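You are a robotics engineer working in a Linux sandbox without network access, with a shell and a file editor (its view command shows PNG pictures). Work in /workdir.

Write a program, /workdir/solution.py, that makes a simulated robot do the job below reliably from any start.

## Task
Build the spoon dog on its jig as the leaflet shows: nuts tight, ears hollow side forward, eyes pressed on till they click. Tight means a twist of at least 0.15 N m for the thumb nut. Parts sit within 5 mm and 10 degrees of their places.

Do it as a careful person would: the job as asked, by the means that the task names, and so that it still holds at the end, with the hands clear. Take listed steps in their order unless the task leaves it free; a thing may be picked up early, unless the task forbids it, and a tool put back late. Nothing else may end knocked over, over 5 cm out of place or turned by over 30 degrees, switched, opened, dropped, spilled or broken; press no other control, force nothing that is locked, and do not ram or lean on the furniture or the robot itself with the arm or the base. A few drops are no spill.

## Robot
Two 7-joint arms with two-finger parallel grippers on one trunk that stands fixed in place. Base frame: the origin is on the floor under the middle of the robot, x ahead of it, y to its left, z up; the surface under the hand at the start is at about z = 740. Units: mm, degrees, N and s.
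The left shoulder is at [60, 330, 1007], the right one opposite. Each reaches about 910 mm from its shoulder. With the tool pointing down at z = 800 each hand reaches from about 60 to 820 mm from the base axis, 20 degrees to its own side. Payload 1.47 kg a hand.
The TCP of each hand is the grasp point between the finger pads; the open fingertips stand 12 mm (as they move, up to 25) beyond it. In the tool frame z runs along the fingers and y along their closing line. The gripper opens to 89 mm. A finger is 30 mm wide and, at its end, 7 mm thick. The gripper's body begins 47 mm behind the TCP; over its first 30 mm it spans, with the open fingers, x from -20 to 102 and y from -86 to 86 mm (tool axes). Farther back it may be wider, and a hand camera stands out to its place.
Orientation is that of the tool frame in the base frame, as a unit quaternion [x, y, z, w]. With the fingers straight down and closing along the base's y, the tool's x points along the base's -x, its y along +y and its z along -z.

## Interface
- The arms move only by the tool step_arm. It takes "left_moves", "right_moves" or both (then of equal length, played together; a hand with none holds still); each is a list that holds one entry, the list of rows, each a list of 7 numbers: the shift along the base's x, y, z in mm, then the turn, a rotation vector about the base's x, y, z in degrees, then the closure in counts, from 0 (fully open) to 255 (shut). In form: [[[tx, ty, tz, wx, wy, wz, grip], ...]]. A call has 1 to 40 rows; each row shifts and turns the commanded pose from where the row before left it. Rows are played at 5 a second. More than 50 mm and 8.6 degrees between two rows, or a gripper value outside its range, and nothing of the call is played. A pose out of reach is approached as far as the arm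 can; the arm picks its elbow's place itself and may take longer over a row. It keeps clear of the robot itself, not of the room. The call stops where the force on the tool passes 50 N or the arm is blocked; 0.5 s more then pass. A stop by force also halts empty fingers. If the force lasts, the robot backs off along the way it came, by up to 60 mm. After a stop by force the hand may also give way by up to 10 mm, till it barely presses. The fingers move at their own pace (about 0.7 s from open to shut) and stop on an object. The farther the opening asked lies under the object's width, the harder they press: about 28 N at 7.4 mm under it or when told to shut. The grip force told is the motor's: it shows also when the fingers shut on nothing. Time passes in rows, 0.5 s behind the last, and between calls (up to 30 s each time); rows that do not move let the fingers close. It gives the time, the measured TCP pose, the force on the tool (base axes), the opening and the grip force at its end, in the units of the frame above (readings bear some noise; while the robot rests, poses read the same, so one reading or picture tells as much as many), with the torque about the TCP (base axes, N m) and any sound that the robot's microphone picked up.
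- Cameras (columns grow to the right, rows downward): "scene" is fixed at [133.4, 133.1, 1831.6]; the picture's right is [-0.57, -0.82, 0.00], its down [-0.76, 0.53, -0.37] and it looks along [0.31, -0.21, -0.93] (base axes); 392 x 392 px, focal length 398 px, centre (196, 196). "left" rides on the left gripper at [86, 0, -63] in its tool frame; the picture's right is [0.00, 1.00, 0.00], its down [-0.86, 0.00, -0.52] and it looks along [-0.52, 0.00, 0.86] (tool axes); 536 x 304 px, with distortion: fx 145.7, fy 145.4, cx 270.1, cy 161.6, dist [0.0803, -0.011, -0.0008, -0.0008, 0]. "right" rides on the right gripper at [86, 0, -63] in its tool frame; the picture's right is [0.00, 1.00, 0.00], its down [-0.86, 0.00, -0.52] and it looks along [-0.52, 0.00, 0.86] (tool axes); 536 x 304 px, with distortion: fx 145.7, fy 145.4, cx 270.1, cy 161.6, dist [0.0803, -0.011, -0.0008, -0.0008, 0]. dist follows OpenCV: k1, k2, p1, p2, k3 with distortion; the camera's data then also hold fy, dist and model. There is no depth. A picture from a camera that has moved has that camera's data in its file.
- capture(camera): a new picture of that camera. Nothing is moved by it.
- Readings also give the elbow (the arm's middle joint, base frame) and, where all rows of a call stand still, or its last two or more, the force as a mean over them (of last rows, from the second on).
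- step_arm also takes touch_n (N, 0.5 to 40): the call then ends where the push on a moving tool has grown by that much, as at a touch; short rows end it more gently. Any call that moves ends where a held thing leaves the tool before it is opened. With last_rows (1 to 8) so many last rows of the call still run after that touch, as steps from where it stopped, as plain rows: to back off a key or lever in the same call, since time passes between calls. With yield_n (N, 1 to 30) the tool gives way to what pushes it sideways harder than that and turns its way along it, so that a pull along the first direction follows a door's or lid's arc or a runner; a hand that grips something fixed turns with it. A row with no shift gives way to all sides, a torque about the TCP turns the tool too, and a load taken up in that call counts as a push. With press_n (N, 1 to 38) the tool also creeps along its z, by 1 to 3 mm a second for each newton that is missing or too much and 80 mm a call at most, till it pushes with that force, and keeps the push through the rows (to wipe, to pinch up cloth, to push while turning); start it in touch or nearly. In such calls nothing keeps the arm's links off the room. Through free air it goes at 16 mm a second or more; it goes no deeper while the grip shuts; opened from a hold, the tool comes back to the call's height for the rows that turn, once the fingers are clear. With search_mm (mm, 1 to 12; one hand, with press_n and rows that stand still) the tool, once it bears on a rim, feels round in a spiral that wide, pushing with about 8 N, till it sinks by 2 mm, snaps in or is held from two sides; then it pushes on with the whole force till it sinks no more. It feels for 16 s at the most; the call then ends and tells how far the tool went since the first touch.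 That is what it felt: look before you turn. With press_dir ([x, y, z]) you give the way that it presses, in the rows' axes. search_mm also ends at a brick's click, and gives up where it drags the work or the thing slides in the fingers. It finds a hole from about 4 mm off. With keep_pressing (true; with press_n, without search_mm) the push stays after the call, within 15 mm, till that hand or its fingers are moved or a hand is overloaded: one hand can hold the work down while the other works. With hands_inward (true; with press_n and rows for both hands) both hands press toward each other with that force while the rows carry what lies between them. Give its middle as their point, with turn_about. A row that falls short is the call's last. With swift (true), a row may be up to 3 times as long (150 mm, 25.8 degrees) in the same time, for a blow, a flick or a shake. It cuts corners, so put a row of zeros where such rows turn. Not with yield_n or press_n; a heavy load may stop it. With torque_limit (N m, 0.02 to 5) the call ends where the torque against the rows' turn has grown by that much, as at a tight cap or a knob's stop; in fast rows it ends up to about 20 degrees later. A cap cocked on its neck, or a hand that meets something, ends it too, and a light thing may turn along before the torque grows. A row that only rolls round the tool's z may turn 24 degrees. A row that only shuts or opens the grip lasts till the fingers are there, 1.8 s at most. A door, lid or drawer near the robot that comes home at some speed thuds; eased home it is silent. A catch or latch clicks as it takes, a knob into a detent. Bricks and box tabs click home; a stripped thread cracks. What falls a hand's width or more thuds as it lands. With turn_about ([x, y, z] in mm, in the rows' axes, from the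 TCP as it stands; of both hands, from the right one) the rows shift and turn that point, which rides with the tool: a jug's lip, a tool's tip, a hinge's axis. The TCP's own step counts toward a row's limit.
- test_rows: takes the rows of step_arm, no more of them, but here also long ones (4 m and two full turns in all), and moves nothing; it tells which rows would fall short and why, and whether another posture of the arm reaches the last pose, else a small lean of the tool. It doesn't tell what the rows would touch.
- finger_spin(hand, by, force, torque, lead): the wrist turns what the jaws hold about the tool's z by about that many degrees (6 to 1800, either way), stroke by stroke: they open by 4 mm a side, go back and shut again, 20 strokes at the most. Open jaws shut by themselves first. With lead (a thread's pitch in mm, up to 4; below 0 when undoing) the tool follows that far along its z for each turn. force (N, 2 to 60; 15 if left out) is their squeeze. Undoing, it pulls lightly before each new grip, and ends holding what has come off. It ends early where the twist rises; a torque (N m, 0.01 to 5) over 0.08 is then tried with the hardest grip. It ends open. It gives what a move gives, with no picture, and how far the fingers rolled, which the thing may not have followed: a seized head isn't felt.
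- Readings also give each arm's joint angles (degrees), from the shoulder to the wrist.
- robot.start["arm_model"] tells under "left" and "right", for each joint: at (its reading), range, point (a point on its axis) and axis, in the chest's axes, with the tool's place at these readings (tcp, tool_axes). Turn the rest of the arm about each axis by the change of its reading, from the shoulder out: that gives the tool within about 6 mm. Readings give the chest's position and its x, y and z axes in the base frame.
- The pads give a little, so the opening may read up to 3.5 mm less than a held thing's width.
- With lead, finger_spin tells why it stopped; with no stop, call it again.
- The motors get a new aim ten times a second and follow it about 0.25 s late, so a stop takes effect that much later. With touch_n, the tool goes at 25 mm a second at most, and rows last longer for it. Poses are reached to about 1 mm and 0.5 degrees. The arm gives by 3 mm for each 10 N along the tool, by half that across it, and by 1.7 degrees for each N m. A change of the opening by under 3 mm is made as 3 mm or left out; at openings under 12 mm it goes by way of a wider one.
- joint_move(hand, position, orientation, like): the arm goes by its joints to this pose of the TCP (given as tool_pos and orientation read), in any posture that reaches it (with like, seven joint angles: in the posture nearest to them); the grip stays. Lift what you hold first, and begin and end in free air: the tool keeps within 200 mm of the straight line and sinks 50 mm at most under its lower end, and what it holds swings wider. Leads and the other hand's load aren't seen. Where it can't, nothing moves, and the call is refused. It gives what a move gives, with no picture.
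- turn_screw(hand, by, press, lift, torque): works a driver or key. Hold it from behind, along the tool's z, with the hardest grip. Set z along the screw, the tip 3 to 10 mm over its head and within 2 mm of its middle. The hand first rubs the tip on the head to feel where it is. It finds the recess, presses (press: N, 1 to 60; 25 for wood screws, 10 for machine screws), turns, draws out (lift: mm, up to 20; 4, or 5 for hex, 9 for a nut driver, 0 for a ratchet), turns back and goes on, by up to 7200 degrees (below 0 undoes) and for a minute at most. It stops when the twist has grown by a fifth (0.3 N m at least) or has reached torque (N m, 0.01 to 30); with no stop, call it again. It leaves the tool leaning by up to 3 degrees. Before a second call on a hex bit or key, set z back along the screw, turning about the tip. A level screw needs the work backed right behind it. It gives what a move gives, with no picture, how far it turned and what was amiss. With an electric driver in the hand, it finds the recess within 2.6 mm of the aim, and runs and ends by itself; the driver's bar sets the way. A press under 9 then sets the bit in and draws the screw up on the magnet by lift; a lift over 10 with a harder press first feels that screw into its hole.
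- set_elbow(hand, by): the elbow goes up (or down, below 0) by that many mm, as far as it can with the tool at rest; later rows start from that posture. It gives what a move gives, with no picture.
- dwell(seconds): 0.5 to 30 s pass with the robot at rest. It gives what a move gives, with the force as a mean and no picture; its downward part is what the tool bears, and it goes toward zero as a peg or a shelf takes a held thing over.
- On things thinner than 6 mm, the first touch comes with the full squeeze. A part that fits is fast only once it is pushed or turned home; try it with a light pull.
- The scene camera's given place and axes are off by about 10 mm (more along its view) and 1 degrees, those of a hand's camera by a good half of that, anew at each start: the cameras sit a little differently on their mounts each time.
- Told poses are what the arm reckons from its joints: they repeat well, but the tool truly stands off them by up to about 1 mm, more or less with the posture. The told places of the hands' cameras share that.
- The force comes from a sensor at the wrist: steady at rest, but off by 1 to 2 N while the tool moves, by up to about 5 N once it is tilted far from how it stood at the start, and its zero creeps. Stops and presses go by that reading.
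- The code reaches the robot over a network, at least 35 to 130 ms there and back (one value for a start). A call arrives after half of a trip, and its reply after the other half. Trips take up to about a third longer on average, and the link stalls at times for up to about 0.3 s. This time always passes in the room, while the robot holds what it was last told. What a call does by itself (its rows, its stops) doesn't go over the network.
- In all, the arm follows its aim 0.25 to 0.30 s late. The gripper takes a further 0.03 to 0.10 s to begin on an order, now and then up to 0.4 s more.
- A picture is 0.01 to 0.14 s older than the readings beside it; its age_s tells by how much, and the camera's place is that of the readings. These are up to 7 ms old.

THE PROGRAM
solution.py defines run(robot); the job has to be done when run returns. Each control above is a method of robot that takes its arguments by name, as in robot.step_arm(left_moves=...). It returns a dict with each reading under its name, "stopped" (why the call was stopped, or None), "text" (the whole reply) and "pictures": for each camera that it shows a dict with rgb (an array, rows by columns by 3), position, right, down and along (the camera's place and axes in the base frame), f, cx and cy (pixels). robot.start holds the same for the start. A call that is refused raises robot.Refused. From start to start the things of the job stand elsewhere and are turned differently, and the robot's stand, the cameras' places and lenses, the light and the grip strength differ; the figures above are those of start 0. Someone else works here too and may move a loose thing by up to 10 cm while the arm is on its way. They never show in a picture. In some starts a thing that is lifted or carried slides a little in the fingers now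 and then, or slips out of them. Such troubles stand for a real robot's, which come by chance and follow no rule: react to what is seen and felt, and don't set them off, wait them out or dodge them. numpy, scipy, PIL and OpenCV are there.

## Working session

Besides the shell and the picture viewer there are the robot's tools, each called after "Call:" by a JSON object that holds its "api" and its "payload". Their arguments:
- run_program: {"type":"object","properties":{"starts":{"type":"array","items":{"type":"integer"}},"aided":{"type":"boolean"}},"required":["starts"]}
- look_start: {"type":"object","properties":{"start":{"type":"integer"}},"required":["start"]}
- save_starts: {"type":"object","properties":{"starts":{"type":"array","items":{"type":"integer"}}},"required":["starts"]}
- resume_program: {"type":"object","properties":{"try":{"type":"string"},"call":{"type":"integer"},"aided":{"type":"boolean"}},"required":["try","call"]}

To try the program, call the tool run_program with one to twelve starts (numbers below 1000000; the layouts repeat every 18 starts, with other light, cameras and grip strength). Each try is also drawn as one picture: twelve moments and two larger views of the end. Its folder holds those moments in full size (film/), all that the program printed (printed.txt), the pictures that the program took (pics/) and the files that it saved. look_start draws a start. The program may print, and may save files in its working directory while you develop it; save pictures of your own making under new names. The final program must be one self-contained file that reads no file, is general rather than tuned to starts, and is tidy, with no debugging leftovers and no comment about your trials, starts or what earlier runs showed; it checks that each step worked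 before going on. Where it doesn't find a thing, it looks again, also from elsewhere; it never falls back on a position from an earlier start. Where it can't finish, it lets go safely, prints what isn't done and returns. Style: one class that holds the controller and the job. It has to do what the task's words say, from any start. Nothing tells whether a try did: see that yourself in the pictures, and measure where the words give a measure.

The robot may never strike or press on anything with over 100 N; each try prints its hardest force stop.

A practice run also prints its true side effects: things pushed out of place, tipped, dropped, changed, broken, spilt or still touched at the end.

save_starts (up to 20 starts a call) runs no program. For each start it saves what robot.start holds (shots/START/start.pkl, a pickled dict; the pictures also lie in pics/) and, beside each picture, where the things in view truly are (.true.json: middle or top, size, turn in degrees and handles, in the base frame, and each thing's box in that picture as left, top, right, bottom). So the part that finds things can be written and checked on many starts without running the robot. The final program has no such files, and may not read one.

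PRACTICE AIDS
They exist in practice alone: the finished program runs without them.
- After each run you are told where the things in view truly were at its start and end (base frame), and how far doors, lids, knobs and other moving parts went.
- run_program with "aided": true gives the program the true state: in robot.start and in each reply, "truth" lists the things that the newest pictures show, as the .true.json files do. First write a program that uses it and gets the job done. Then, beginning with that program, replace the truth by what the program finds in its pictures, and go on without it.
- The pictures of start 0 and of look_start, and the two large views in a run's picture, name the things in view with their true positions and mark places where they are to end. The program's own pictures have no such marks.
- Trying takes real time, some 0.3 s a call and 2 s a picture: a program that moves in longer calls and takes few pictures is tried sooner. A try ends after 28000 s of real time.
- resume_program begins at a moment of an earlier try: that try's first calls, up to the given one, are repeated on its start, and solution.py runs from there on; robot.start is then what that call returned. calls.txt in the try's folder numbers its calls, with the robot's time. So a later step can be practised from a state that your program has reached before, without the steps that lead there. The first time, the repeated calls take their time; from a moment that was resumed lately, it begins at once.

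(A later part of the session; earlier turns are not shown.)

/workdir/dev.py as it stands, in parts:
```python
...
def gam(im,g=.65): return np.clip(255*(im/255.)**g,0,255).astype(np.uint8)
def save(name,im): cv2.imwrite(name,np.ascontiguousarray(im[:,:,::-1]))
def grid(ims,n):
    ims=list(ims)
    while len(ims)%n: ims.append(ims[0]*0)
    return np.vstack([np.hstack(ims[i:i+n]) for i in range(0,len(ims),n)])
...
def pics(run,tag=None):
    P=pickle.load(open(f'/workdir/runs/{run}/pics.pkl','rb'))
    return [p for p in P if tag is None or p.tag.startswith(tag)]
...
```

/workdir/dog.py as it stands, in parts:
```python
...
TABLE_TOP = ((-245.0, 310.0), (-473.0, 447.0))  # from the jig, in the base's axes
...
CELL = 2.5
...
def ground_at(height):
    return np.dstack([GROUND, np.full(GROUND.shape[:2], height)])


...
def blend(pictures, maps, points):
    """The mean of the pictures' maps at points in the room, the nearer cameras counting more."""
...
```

Call:
{"api": "run_program", "payload": {"starts": [0,1,2,3,4,5,6,7,9]}}

```text
start 0: the program ran to its end; ended at 107 s after 65 calls; force stops 0; side effects: none; picture: runs/012_start0/film.png
truly, at the start (base frame, mm): spoon spine middle [432.0, 186.0, 759.0], turned 30.0 degrees; spoon tongue middle [475.0, 341.0, 768.0], turned -86.0 degrees; spoon skull middle [381.0, 321.0, 779.0], turned -86.0 degrees; right hind leg middle [489.0, -249.0, 791.0], turned -95.0 degrees; left hind leg middle [714.0, -357.0, 795.0], turned -82.0 degrees; right front leg middle [597.0, -240.0, 791.0], turned -97.0 degrees; left front leg middle [497.0, -359.0, 795.0], turned 66.0 degrees; spoon ear middle [400.0, -175.0, 780.0], turned -90.0 degrees; spoon ear middle [400.0, -225.0, 780.0], turned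 -90.0 degrees; spoon tail middle [400.0, -286.0, 793.0], turned -90.0 degrees; spacer ring middle [400.0, -330.0, 759.0], turned -90.0 degrees; spacer ring middle [400.0, -375.0, 759.0], turned -90.0 degrees; thumb nut middle [600.0, -164.0, 749.0], turned -92.0 degrees; thumb nut middle [282.0, -371.0, 749.0], turned 163.0 degrees; thumb nut middle [605.0, -383.0, 749.0], turned 87.0 degrees; bead eye middle [411.0, -98.0, 746.0], turned -42.0 degrees
truly, at the end (base frame, mm): spoon spine middle [432.0, 186.0, 759.0], turned 30.0 degrees; spoon tongue middle [475.0, 341.0, 768.0], turned -86.0 degrees; spoon skull middle [381.0, 321.0, 779.0], turned -86.0 degrees; right hind leg middle [489.0, -249.0, 791.0], turned -95.0 degrees; left hind leg middle [714.0, -357.0, 795.0], turned -82.0 degrees; right front leg middle [597.0, -240.0, 791.0], turned -97.0 degrees; left front leg middle [497.0, -359.0, 795.0], turned 66.0 degrees; spoon ear middle [400.0, -175.0, 780.0], turned -90.0 degrees; spoon ear middle [400.0, -225.0, 780.0], turned -90.0 degrees; spoon tail middle [400.0, -286.0, 793.0], turned -90.0 degrees; spacer ring middle [400.0, -330.0, 759.0], turned -90.0 degrees; spacer ring middle [400.0, -375.0, 759.0], turned -90.0 degrees; thumb nut middle [600.0, -164.0, 749.0], turned -92.0 degrees; thumb nut middle [282.0, -371.0, 749.0], turned 163.0 degrees; thumb nut middle [605.0, -383.0, 749.0], turned 87.0 degrees; bead eye middle [411.0, -98.0, 746.0], turned -42.0 degrees

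start 1: the program ran to its end; ended at 118 s after 70 calls; force stops 0; side effects: none; picture: runs/012_start1/film.png
truly, at the start (base frame, mm): spoon spine middle [460.0, 311.0, 767.0], turned -89.0 degrees; spoon tongue middle [401.0, 420.0, 768.0], turned -84.0 degrees; spoon skull middle [308.0, 398.0, 779.0], turned -84.0 degrees; right hind leg middle [688.0, -225.0, 791.0], turned 83.0 degrees; left hind leg middle [446.0, -84.0, 795.0], turned 4.0 degrees; right front leg middle [549.0, -133.0, 791.0], turned 93.0 degrees; left front leg middle [473.0, -247.0, 795.0], turned -16.0 degrees; spoon ear middle [350.0, -75.0, 780.0], turned -90.0 degrees; spoon ear middle [350.0, -125.0, 780.0], turned -90.0 degrees; spoon tail middle [350.0, -186.0, 793.0], turned -90.0 degrees; spacer ring middle [350.0, -230.0, 759.0], turned -90.0 degrees; spacer ring middle [350.0, -275.0, 759.0], turned -90.0 degrees; thumb nut middle [262.0, 10.0, 749.0], turned -158.0 degrees; thumb nut middle [426.0, -172.0, 749.0], turned -20.0 degrees; thumb nut middle [558.0, -45.0, 749.0], turned 111.0 degrees; bead eye middle [316.0, -65.0, 756.0], turned 41.0 degrees
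truly, at the end (base frame, mm): spoon spine middle [460.0, 311.0, 767.0], turned -89.0 degrees; spoon tongue middle [401.0, 420.0, 768.0], turned -84.0 degrees; spoon skull middle [308.0, 398.0, 779.0], turned -84.0 degrees; right hind leg middle [688.0, -225.0, 791.0], turned 83.0 degrees; left hind leg middle [446.0, -84.0, 795.0], turned 4.0 degrees; right front leg middle [549.0, -133.0, 791.0], turned 93.0 degrees; left front leg middle [473.0, -247.0, 795.0], turned -16.0 degrees; spoon ear middle [350.0, -75.0, 780.0], turned -90.0 degrees; spoon ear middle [350.0, -125.0, 780.0], turned -90.0 degrees; spoon tail middle [350.0, -186.0, 793.0], turned -90.0 degrees; spacer ring middle [350.0, -230.0, 759.0], turned -90.0 degrees; spacer ring middle [350.0, -275.0, 759.0], turned -90.0 degrees; thumb nut middle [262.0, 10.0, 749.0], turned -158.0 degrees; thumb nut middle [426.0, -172.0, 749.0], turned -20.0 degrees; thumb nut middle [558.0, -45.0, 749.0], turned 111.0 degrees; bead eye middle [316.0, -65.0, 756.0], turned 41.0 degrees

start 2: the program ran to its end; ended at 122 s after 75 calls; force stops 0; side effects: none; picture: runs/012_start2/film.png
truly, at the start (base frame, mm): spoon spine middle [663.0, 330.0, 762.0], turned -13.0 degrees; spoon tongue middle [512.0, 399.0, 768.0], turned -90.0 degrees; spoon skull middle [417.0, 388.0, 779.0], turned -90.0 degrees; right hind leg middle [628.0, -138.0, 791.0], turned 80.0 degrees; left hind leg middle [746.0, -189.0, 795.0], turned 174.0 degrees; right front leg middle [785.0, -284.0, 791.0], turned -174.0 degrees; left front leg middle [567.0, -288.0, 795.0], turned 90.0 degrees; spoon ear middle [450.0, -125.0, 780.0], turned -90.0 degrees; spoon ear middle [450.0, -175.0, 780.0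], turned -90.0 degrees; spoon tail middle [450.0, -236.0, 793.0], turned -90.0 degrees; spacer ring middle [450.0, -280.0, 759.0], turned -90.0 degrees; spacer ring middle [450.0, -325.0, 759.0], turned -90.0 degrees; thumb nut middle [579.0, 53.0, 761.0], turned -44.0 degrees; thumb nut middle [333.0, -278.0, 749.0], turned -72.0 degrees; thumb nut middle [438.0, 37.0, 749.0], turned 175.0 degrees; bead eye middle [413.0, -359.0, 746.0], turned -53.0 degrees
truly, at the end (base frame, mm): spoon spine middle [663.0, 330.0, 762.0], turned -13.0 degrees; spoon tongue middle [512.0, 399.0, 768.0], turned -90.0 degrees; spoon skull middle [417.0, 388.0, 779.0], turned -90.0 degrees; right hind leg middle [628.0, -138.0, 791.0], turned 80.0 degrees; left hind leg middle [746.0, -189.0, 795.0], turned 174.0 degrees; right front leg middle [785.0, -284.0, 791.0], turned -174.0 degrees; left front leg middle [567.0, -288.0, 795.0], turned 90.0 degrees; spoon ear middle [450.0, -125.0, 780.0], turned -90.0 degrees; spoon ear middle [450.0, -175.0, 780.0], turned -90.0 degrees; spoon tail middle [450.0, -236.0, 793.0], turned -90.0 degrees; spacer ring middle [450.0, -280.0, 759.0], turned -90.0 degrees; spacer ring middle [450.0, -325.0, 759.0], turned -90.0 degrees; thumb nut middle [579.0, 53.0, 761.0], turned -44.0 degrees; thumb nut middle [333.0, -278.0, 749.0], turned -72.0 degrees; thumb nut middle [438.0, 37.0, 749.0], turned 175.0 degrees; bead eye middle [692.0, -258.0, 746.0], turned 133.0 degrees

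start 3: the program ran to its end; ended at 112 s after 73 calls; force stops 0; side effects: none; picture: runs/012_start3/film.png
truly, at the start (base frame, mm): spoon spine middle [576.0, 86.0, 791.0], turned 150.0 degrees; spoon tongue middle [573.0, 370.0, 768.0], turned -91.0 degrees; spoon skull middle [478.0, 360.0, 779.0], turned -91.0 degrees; right hind leg middle [641.0, -92.0, 791.0], turned -144.0 degrees; left hind leg middle [819.0, -302.0, 795.0], turned -69.0 degrees; right front leg middle [714.0, -229.0, 791.0], turned 1.0 degrees; left front leg middle [606.0, -304.0, 795.0], turned 111.0 degrees; spoon ear middle [500.0, -125.0, 780.0], turned -90.0 degrees; spoon ear middle [500.0, -175.0, 780.0], turned -90.0 degrees; spoon tail middle [500.0, -236.0, 793.0], turned -90.0 degrees; spacer ring middle [500.0, -280.0, 759.0], turned -90.0 degrees; spacer ring middle [500.0, -325.0, 759.0], turned -90.0 degrees; thumb nut middle [451.0, -218.0, 759.0], turned -3.0 degrees; thumb nut middle [490.0, -53.0, 749.0], turned 90.0 degrees; thumb nut middle [617.0, -186.0, 749.0], turned 114.0 degrees; bead eye middle [451.0, -23.0, 746.0], turned -142.0 degrees
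truly, at the end (base frame, mm): spoon spine middle [576.0, 86.0, 791.0], turned 150.0 degrees; spoon tongue middle [573.0, 370.0, 768.0], turned -91.0 degrees; spoon skull middle [478.0, 360.0, 779.0], turned -91.0 degrees; right hind leg middle [641.0, -92.0, 791.0], turned -144.0 degrees; left hind leg middle [819.0, -302.0, 795.0], turned -69.0 degrees; right front leg middle [714.0, -229.0, 791.0], turned 1.0 degrees; left front leg middle [606.0, -304.0, 795.0], turned 111.0 degrees; spoon ear middle [500.0, -125.0, 780.0], turned -90.0 degrees; spoon ear middle [500.0, -175.0, 780.0], turned -90.0 degrees; spoon tail middle [500.0, -236.0, 793.0], turned -90.0 degrees; spacer ring middle [500.0, -280.0, 759.0], turned -90.0 degrees; spacer ring middle [500.0, -325.0, 759.0], turned -90.0 degrees; thumb nut middle [451.0, -218.0, 759.0], turned -3.0 degrees; thumb nut middle [490.0, -53.0, 749.0], turned 90.0 degrees; thumb nut middle [617.0, -186.0, 749.0], turned 114.0 degrees; bead eye middle [451.0, -23.0, 746.0], turned -142.0 degrees

start 4: the program ran to its end; ended at 106 s after 69 calls; force stops 0; side effects: none; picture: runs/012_start4/film.png
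truly, at the start (base frame, mm): spoon spine middle [756.0, 534.0, 761.0], turned -161.0 degrees; spoon tongue middle [560.0, 476.0, 768.0], turned -87.0 degrees; spoon skull middle [466.0, 459.0, 779.0], turned -87.0 degrees; right hind leg middle [594.0, -98.0, 791.0], turned -91.0 degrees; left hind leg middle [704.0, -94.0, 795.0], turned 7.0 degrees; right front leg middle [877.0, -126.0, 791.0], turned 154.0 degrees; left front leg middle [653.0, -219.0, 795.0], turned 92.0 degrees; spoon ear middle [505.0, -4.0, 780.0], turned -90.0 degrees; spoon ear middle [504.0, -54.0, 780.0], turned -90.0 degrees; spoon tail middle [504.0, -115.0, 793.0], turned -90.0 degrees; spacer ring middle [503.0, -159.0, 759.0], turned -90.0 degrees; spacer ring middle [503.0, -204.0, 759.0], turned -90.0 degrees; thumb nut middle [457.0, 259.0, 749.0], turned 26.0 degrees; thumb nut middle [692.0, 34.0, 752.0], turned -166.0 degrees; thumb nut middle [436.0, 131.0, 749.0], turned -151.0 degrees; bead eye middle [496.0, 76.0, 746.0], turned -174.0 degrees
truly, at the end (base frame, mm): spoon spine middle [756.0, 534.0, 761.0], turned -161.0 degrees; spoon tongue middle [560.0, 476.0, 768.0], turned -87.0 degrees; spoon skull middle [466.0, 459.0, 779.0], turned -87.0 degrees; right hind leg middle [594.0, -98.0, 791.0], turned -91.0 degrees; left hind leg middle [704.0, -94.0, 795.0], turned 7.0 degrees; right front leg middle [877.0, -126.0, 791.0], turned 154.0 degrees; left front leg middle [653.0, -219.0, 795.0], turned 92.0 degrees; spoon ear middle [505.0, -4.0, 780.0], turned -90.0 degrees; spoon ear middle [504.0, -54.0, 780.0], turned -90.0 degrees; spoon tail middle [504.0, -115.0, 793.0], turned -90.0 degrees; spacer ring middle [503.0, -159.0, 759.0], turned -90.0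 degrees; spacer ring middle [503.0, -204.0, 759.0], turned -90.0 degrees; thumb nut middle [457.0, 259.0, 749.0], turned 26.0 degrees; thumb nut middle [692.0, 34.0, 752.0], turned -166.0 degrees; thumb nut middle [436.0, 131.0, 749.0], turned -151.0 degrees; bead eye middle [496.0, 76.0, 746.0], turned -174.0 degrees

start 5: the program ran to its end; ended at 101 s after 63 calls; force stops 0; side effects: none; picture: runs/012_start5/film.png
truly, at the start (base frame, mm): spoon spine middle [548.0, 147.0, 791.0], turned 137.0 degrees; spoon tongue middle [514.0, 333.0, 768.0], turned -91.0 degrees; spoon skull middle [419.0, 322.0, 779.0], turned -91.0 degrees; right hind leg middle [546.0, -189.0, 791.0], turned -3.0 degrees; left hind leg middle [563.0, -347.0, 795.0], turned 95.0 degrees; right front leg middle [765.0, -368.0, 791.0], turned -125.0 degrees; left front leg middle [732.0, -249.0, 795.0], turned -30.0 degrees; spoon ear middle [450.0, -175.0, 780.0], turned -90.0 degrees; spoon ear middle [450.0, -225.0, 780.0], turned -90.0 degrees; spoon tail middle [450.0, -286.0, 793.0], turned -90.0 degrees; spacer ring middle [450.0, -330.0, 759.0], turned -90.0 degrees; spacer ring middle [450.0, -375.0, 759.0], turned -90.0 degrees; thumb nut middle [585.0, 10.0, 761.0], turned 54.0 degrees; thumb nut middle [626.0, -87.0, 761.0], turned 87.0 degrees; thumb nut middle [537.0, -125.0, 749.0], turned 127.0 degrees; bead eye middle [407.0, -57.0, 746.0], turned 130.0 degrees
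truly, at the end (base frame, mm): spoon spine middle [548.0, 147.0, 791.0], turned 137.0 degrees; spoon tongue middle [514.0, 333.0, 768.0], turned -91.0 degrees; spoon skull middle [419.0, 322.0, 779.0], turned -91.0 degrees; right hind leg middle [546.0, -189.0, 791.0], turned -3.0 degrees; left hind leg middle [563.0, -347.0, 795.0], turned 95.0 degrees; right front leg middle [765.0, -368.0, 791.0], turned -125.0 degrees; left front leg middle [732.0, -249.0, 795.0], turned -30.0 degrees; spoon ear middle [450.0, -175.0, 780.0], turned -90.0 degrees; spoon ear middle [450.0, -225.0, 780.0], turned -90.0 degrees; spoon tail middle [450.0, -286.0, 793.0], turned -90.0 degrees; spacer ring middle [450.0, -330.0, 759.0], turned -90.0 degrees; spacer ring middle [450.0, -375.0, 759.0], turned -90.0 degrees; thumb nut middle [585.0, 10.0, 761.0], turned 54.0 degrees; thumb nut middle [626.0, -87.0, 761.0], turned 87.0 degrees; thumb nut middle [537.0, -125.0, 749.0], turned 127.0 degrees; bead eye middle [407.0, -57.0, 746.0], turned 130.0 degrees

start 6: the program ran to its end; ended at 117 s after 73 calls; force stops 0; side effects: none; picture: runs/012_start6/film.png
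truly, at the start (base frame, mm): spoon spine middle [589.0, 203.0, 791.0], turned 39.0 degrees; spoon tongue middle [571.0, 383.0, 768.0], turned -94.0 degrees; spoon skull middle [475.0, 377.0, 779.0], turned -94.0 degrees; right hind leg middle [598.0, -198.0, 791.0], turned -76.0 degrees; left hind leg middle [845.0, -240.0, 795.0], turned -55.0 degrees; right front leg middle [692.0, -208.0, 791.0], turned -94.0 degrees; left front leg middle [642.0, -79.0, 795.0], turned 28.0 degrees; spoon ear middle [510.0, -131.0, 780.0], turned -92.0 degrees; spoon ear middle [508.0, -181.0, 780.0], turned -92.0 degrees; spoon tail middle [506.0, -243.0, 793.0], turned -92.0 degrees; spacer ring middle [504.0, -286.0, 759.0], turned -92.0 degrees; spacer ring middle [503.0, -331.0, 759.0], turned -92.0 degrees; thumb nut middle [426.0, -50.0, 749.0], turned -151.0 degrees; thumb nut middle [523.0, -88.0, 751.0], turned 89.0 degrees; thumb nut middle [380.0, -127.0, 749.0], turned -107.0 degrees; fittings board middle [476.0, -225.0, 750.0], turned -92.0 degrees
truly, at the end (base frame, mm): spoon spine middle [589.0, 203.0, 791.0], turned 39.0 degrees; spoon tongue middle [571.0, 383.0, 768.0], turned -94.0 degrees; spoon skull middle [475.0, 377.0, 779.0], turned -94.0 degrees; right hind leg middle [598.0, -198.0, 791.0], turned -76.0 degrees; left hind leg middle [845.0, -240.0, 795.0], turned -55.0 degrees; right front leg middle [692.0, -208.0, 791.0], turned -94.0 degrees; left front leg middle [642.0, -79.0, 795.0], turned 28.0 degrees; spoon ear middle [510.0, -131.0, 780.0], turned -92.0 degrees; spoon ear middle [508.0, -181.0, 780.0], turned -92.0 degrees; spoon tail middle [506.0, -243.0, 793.0], turned -92.0 degrees; spacer ring middle [504.0, -286.0, 759.0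], turned -92.0 degrees; spacer ring middle [503.0, -331.0, 759.0], turned -92.0 degrees; thumb nut middle [426.0, -50.0, 749.0], turned -151.0 degrees; thumb nut middle [523.0, -88.0, 751.0], turned 89.0 degrees; thumb nut middle [380.0, -127.0, 749.0], turned -107.0 degrees; bead eye middle [597.0, -344.0, 746.0], turned 118.0 degrees

start 7: the program ran to its end; ended at 109 s after 65 calls; force stops 0; side effects: none; picture: runs/012_start7/film.png
truly, at the start (base frame, mm): spoon spine middle [453.0, 170.0, 791.0], turned 176.0 degrees; spoon tongue middle [436.0, 499.0, 768.0], turned -90.0 degrees; spoon skull middle [341.0, 487.0, 779.0], turned -90.0 degrees; right hind leg middle [487.0, -71.0, 791.0], turned -91.0 degrees; left hind leg middle [747.0, -115.0, 795.0], turned -48.0 degrees; right front leg middle [586.0, -93.0, 791.0], turned -97.0 degrees; left front leg middle [498.0, -212.0, 795.0], turned -85.0 degrees; spoon ear middle [400.0, -25.0, 780.0], turned -90.0 degrees; spoon ear middle [400.0, -75.0, 780.0], turned -90.0 degrees; spoon tail middle [400.0, -136.0, 793.0], turned -90.0 degrees; spacer ring middle [400.0, -180.0, 759.0], turned -90.0 degrees; spacer ring middle [400.0, -225.0, 759.0], turned -90.0 degrees; thumb nut middle [701.0, -204.0, 749.0], turned 89.0 degrees; thumb nut middle [362.0, 106.0, 749.0], turned 84.0 degrees; thumb nut middle [375.0, 53.0, 749.0], turned 129.0 degrees; bead eye middle [520.0, 78.0, 758.0], turned -136.0 degrees
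truly, at the end (base frame, mm): spoon spine middle [453.0, 170.0, 791.0], turned 176.0 degrees; spoon tongue middle [436.0, 499.0, 768.0], turned -90.0 degrees; spoon skull middle [341.0, 487.0, 779.0], turned -90.0 degrees; right hind leg middle [487.0, -71.0, 791.0], turned -91.0 degrees; left hind leg middle [747.0, -115.0, 795.0], turned -48.0 degrees; right front leg middle [586.0, -93.0, 791.0], turned -97.0 degrees; left front leg middle [498.0, -212.0, 795.0], turned -85.0 degrees; spoon ear middle [400.0, -25.0, 780.0], turned -90.0 degrees; spoon ear middle [400.0, -75.0, 780.0], turned -90.0 degrees; spoon tail middle [400.0, -136.0, 793.0], turned -90.0 degrees; spacer ring middle [400.0, -180.0, 759.0], turned -90.0 degrees; spacer ring middle [400.0, -225.0, 759.0], turned -90.0 degrees; thumb nut middle [701.0, -204.0, 749.0], turned 89.0 degrees; thumb nut middle [362.0, 106.0, 749.0], turned 84.0 degrees; thumb nut middle [375.0, 53.0, 749.0], turned 129.0 degrees; bead eye middle [520.0, 78.0, 758.0], turned -136.0 degrees

start 9: the program ran to its end; ended at 110 s after 65 calls; force stops 0; side effects: none; picture: runs/012_start9/film.png
truly, at the start (base frame, mm): spoon spine middle [434.0, 6.0, 766.0], turned -146.0 degrees; spoon tongue middle [455.0, 273.0, 768.0], turned -82.0 degrees; spoon skull middle [363.0, 249.0, 779.0], turned -82.0 degrees; right hind leg middle [350.0, -110.0, 791.0], turned 27.0 degrees; left hind leg middle [741.0, -324.0, 795.0], turned -141.0 degrees; right front leg middle [519.0, -223.0, 791.0], turned 60.0 degrees; left front leg middle [563.0, -395.0, 795.0], turned -171.0 degrees; spoon ear middle [394.0, -215.0, 780.0], turned -87.0 degrees; spoon ear middle [397.0, -265.0, 780.0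], turned -87.0 degrees; spoon tail middle [400.0, -326.0, 793.0], turned -87.0 degrees; spacer ring middle [402.0, -370.0, 759.0], turned -87.0 degrees; spacer ring middle [404.0, -415.0, 759.0], turned -87.0 degrees; thumb nut middle [521.0, -137.0, 761.0], turned -52.0 degrees; thumb nut middle [355.0, -374.0, 759.0], turned -177.0 degrees; thumb nut middle [355.0, -311.0, 759.0], turned 40.0 degrees; bead eye middle [275.0, -265.0, 746.0], turned -103.0 degrees
truly, at the end (base frame, mm): spoon spine middle [434.0, 6.0, 766.0], turned -146.0 degrees; spoon tongue middle [455.0, 273.0, 768.0], turned -82.0 degrees; spoon skull middle [363.0, 249.0, 779.0], turned -82.0 degrees; right hind leg middle [350.0, -110.0, 791.0], turned 27.0 degrees; left hind leg middle [741.0, -324.0, 795.0], turned -141.0 degrees; right front leg middle [519.0, -223.0, 791.0], turned 60.0 degrees; left front leg middle [563.0, -395.0, 795.0], turned -171.0 degrees; spoon ear middle [394.0, -215.0, 780.0], turned -87.0 degrees; spoon ear middle [397.0, -265.0, 780.0], turned -87.0 degrees; spoon tail middle [400.0, -326.0, 793.0], turned -87.0 degrees; spacer ring middle [402.0, -370.0, 759.0], turned -87.0 degrees; spacer ring middle [404.0, -415.0, 759.0], turned -87.0 degrees; thumb nut middle [521.0, -137.0, 761.0], turned -52.0 degrees; thumb nut middle [355.0, -374.0, 759.0], turned -177.0 degrees; thumb nut middle [355.0, -311.0, 759.0], turned 40.0 degrees; bead eye middle [275.0, -265.0, 746.0], turned -103.0 degrees
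```

```bash
cd /workdir; for s in 0 1 2 3 4 5 6 7 9; do echo "s$s $(cut -c1-130 runs/012_start$s/log.txt | sed 's/calibration//' | tr '\n' '|')"; done
cat > tmp/v2.py <<'E'
from dev import *
ims=[]
for s in (2,4,5,9):
    P=pics(f'012_start{s}'); J=P[-1].world[0][1]
    S=P[14:]
    g=ground_at(745)
    im=np.dstack([blend(S,[p.rgb[...,c].astype(np.float32) for p in S],g) for c in range(3)])
    im=np.ascontiguousarray(gam(im.clip(0,255),.7))
    (x0,x1),(y0,y1)=TABLE_TOP
    c=lambda x,y:(int((J[1,3]+y+580)/CELL),int((J[0,3]+x-130)/CELL))
    cv2.rectangle(im,c(x0,y0),c(x1,y1),(255,0,0)); ims.append(im[::-1,::-1])
save('tmp/a.png',grid(ims,2))
E
./py tmp/v2.py
```

```text
s0 [37 t56 c3 p14]  left 0.52 [-0.54 -4.61  6.2  -0.46  0.84 -0.04] [519.73  54.1  751.08] -90.06|[37 t56 c3 p14]  right 0.68 [ 1.78  0.91 -5.18  0.03  0.79  0.03] [520.82  52.5  752.68] -89.97|[65 t107 c4 p26] done|
s1 [38 t60 c2 p14]  left 0.59 [-2.46  3.23  5.92  0.55  0.22  0.13] [469.98 153.24 751.75] -89.98|[38 t60 c3 p14]  right 0.72 [ 0.18  0.42  1.05  0.25 -0.15  0.15] [469.54 153.23 752.12] -89.94|[70 t118 c4 p26] done|
s2 [38 t56 c3 p14]  left 0.6 [ 1.44 -4.53 -1.17 -0.28  0.13  0.21] [569.97 104.04 751.59] -89.96|[38 t56 c3 p14]  right 0.62 [-0.4  -0.52  1.15 -0.25  0.31  0.23] [570.47 103.05 752.11] -89.88|[75 t122 c4 p26] done|
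s3 [38 t59 c3 p14]  left 0.65 [-1.68  0.31  8.47 -0.09  0.03  0.61] [620.35 103.45 751.24] -90.1|[38 t59 c3 p14]  right 0.63 [-4.63 -1.87  5.05  0.52 -0.05  0.15] [620.72 102.29 752.42] -89.98|[73 t112 c4 p26] done|
s4 [38 t60 c3 p14]  left 0.71 [ 2.9   1.6   4.16  0.89 -0.67  0.34] [620.11 202.91 751.56] -89.98|[38 t60 c3 p14]  right 0.6 [ 0.62  3.37  9.04 -0.47  0.56 -0.53] [621.17 202.89 753.18] -89.91|[69 t106 c4 p26] done|
s5 [36 t54 c3 p14]  left 0.67 [ 0.99 -0.22  5.49  0.35  0.15 -0.05] [569.33  53.58 751.84] -90.1|[36 t54 c3 p14]  right 0.53 [ 1.6  -0.7  -1.11  0.16  0.27 -0.26] [569.49  52.94 751.49] -89.99|[63 t101 c4 p26] done|
s6 [38 t60 c3 p14]  left 0.59 [-1.95  1.5  -6.29  0.05 -0.01 -0.16] [619.14 103.17 750.7 ] -89.93|[38 t60 c3 p14]  right 0.71 [-2.44  3.03 -1.49  0.39 -0.   -0.04] [618.05 103.84 751.64] -89.81|[73 t117 c4 p26] done|
s7 [38 t61 c3 p14]  left 0.59 [ 3.82  0.1   7.74 -0.18 -0.51  0.46] [519.28 203.3  751.05] -90.03|[38 t61 c3 p14]  right 0.63 [ 4.24 -2.22 -4.75  0.12  1.16 -0.46] [519.51 203.56 751.91] -89.95|[65 t109 c4 p26] done|
s9 [37 t58 c3 p14]  left 0.53 [ 4.89 -3.62 -0.36  0.03  0.18 -0.55] [519.39   3.13 751.28] -89.97|[37 t58 c3 p14]  right 0.69 [-2.47  3.8  -8.54  0.13 -0.38 -0.22] [520.17   1.64 751.69] -89.95|[65 t109 c4 p26] done|
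```

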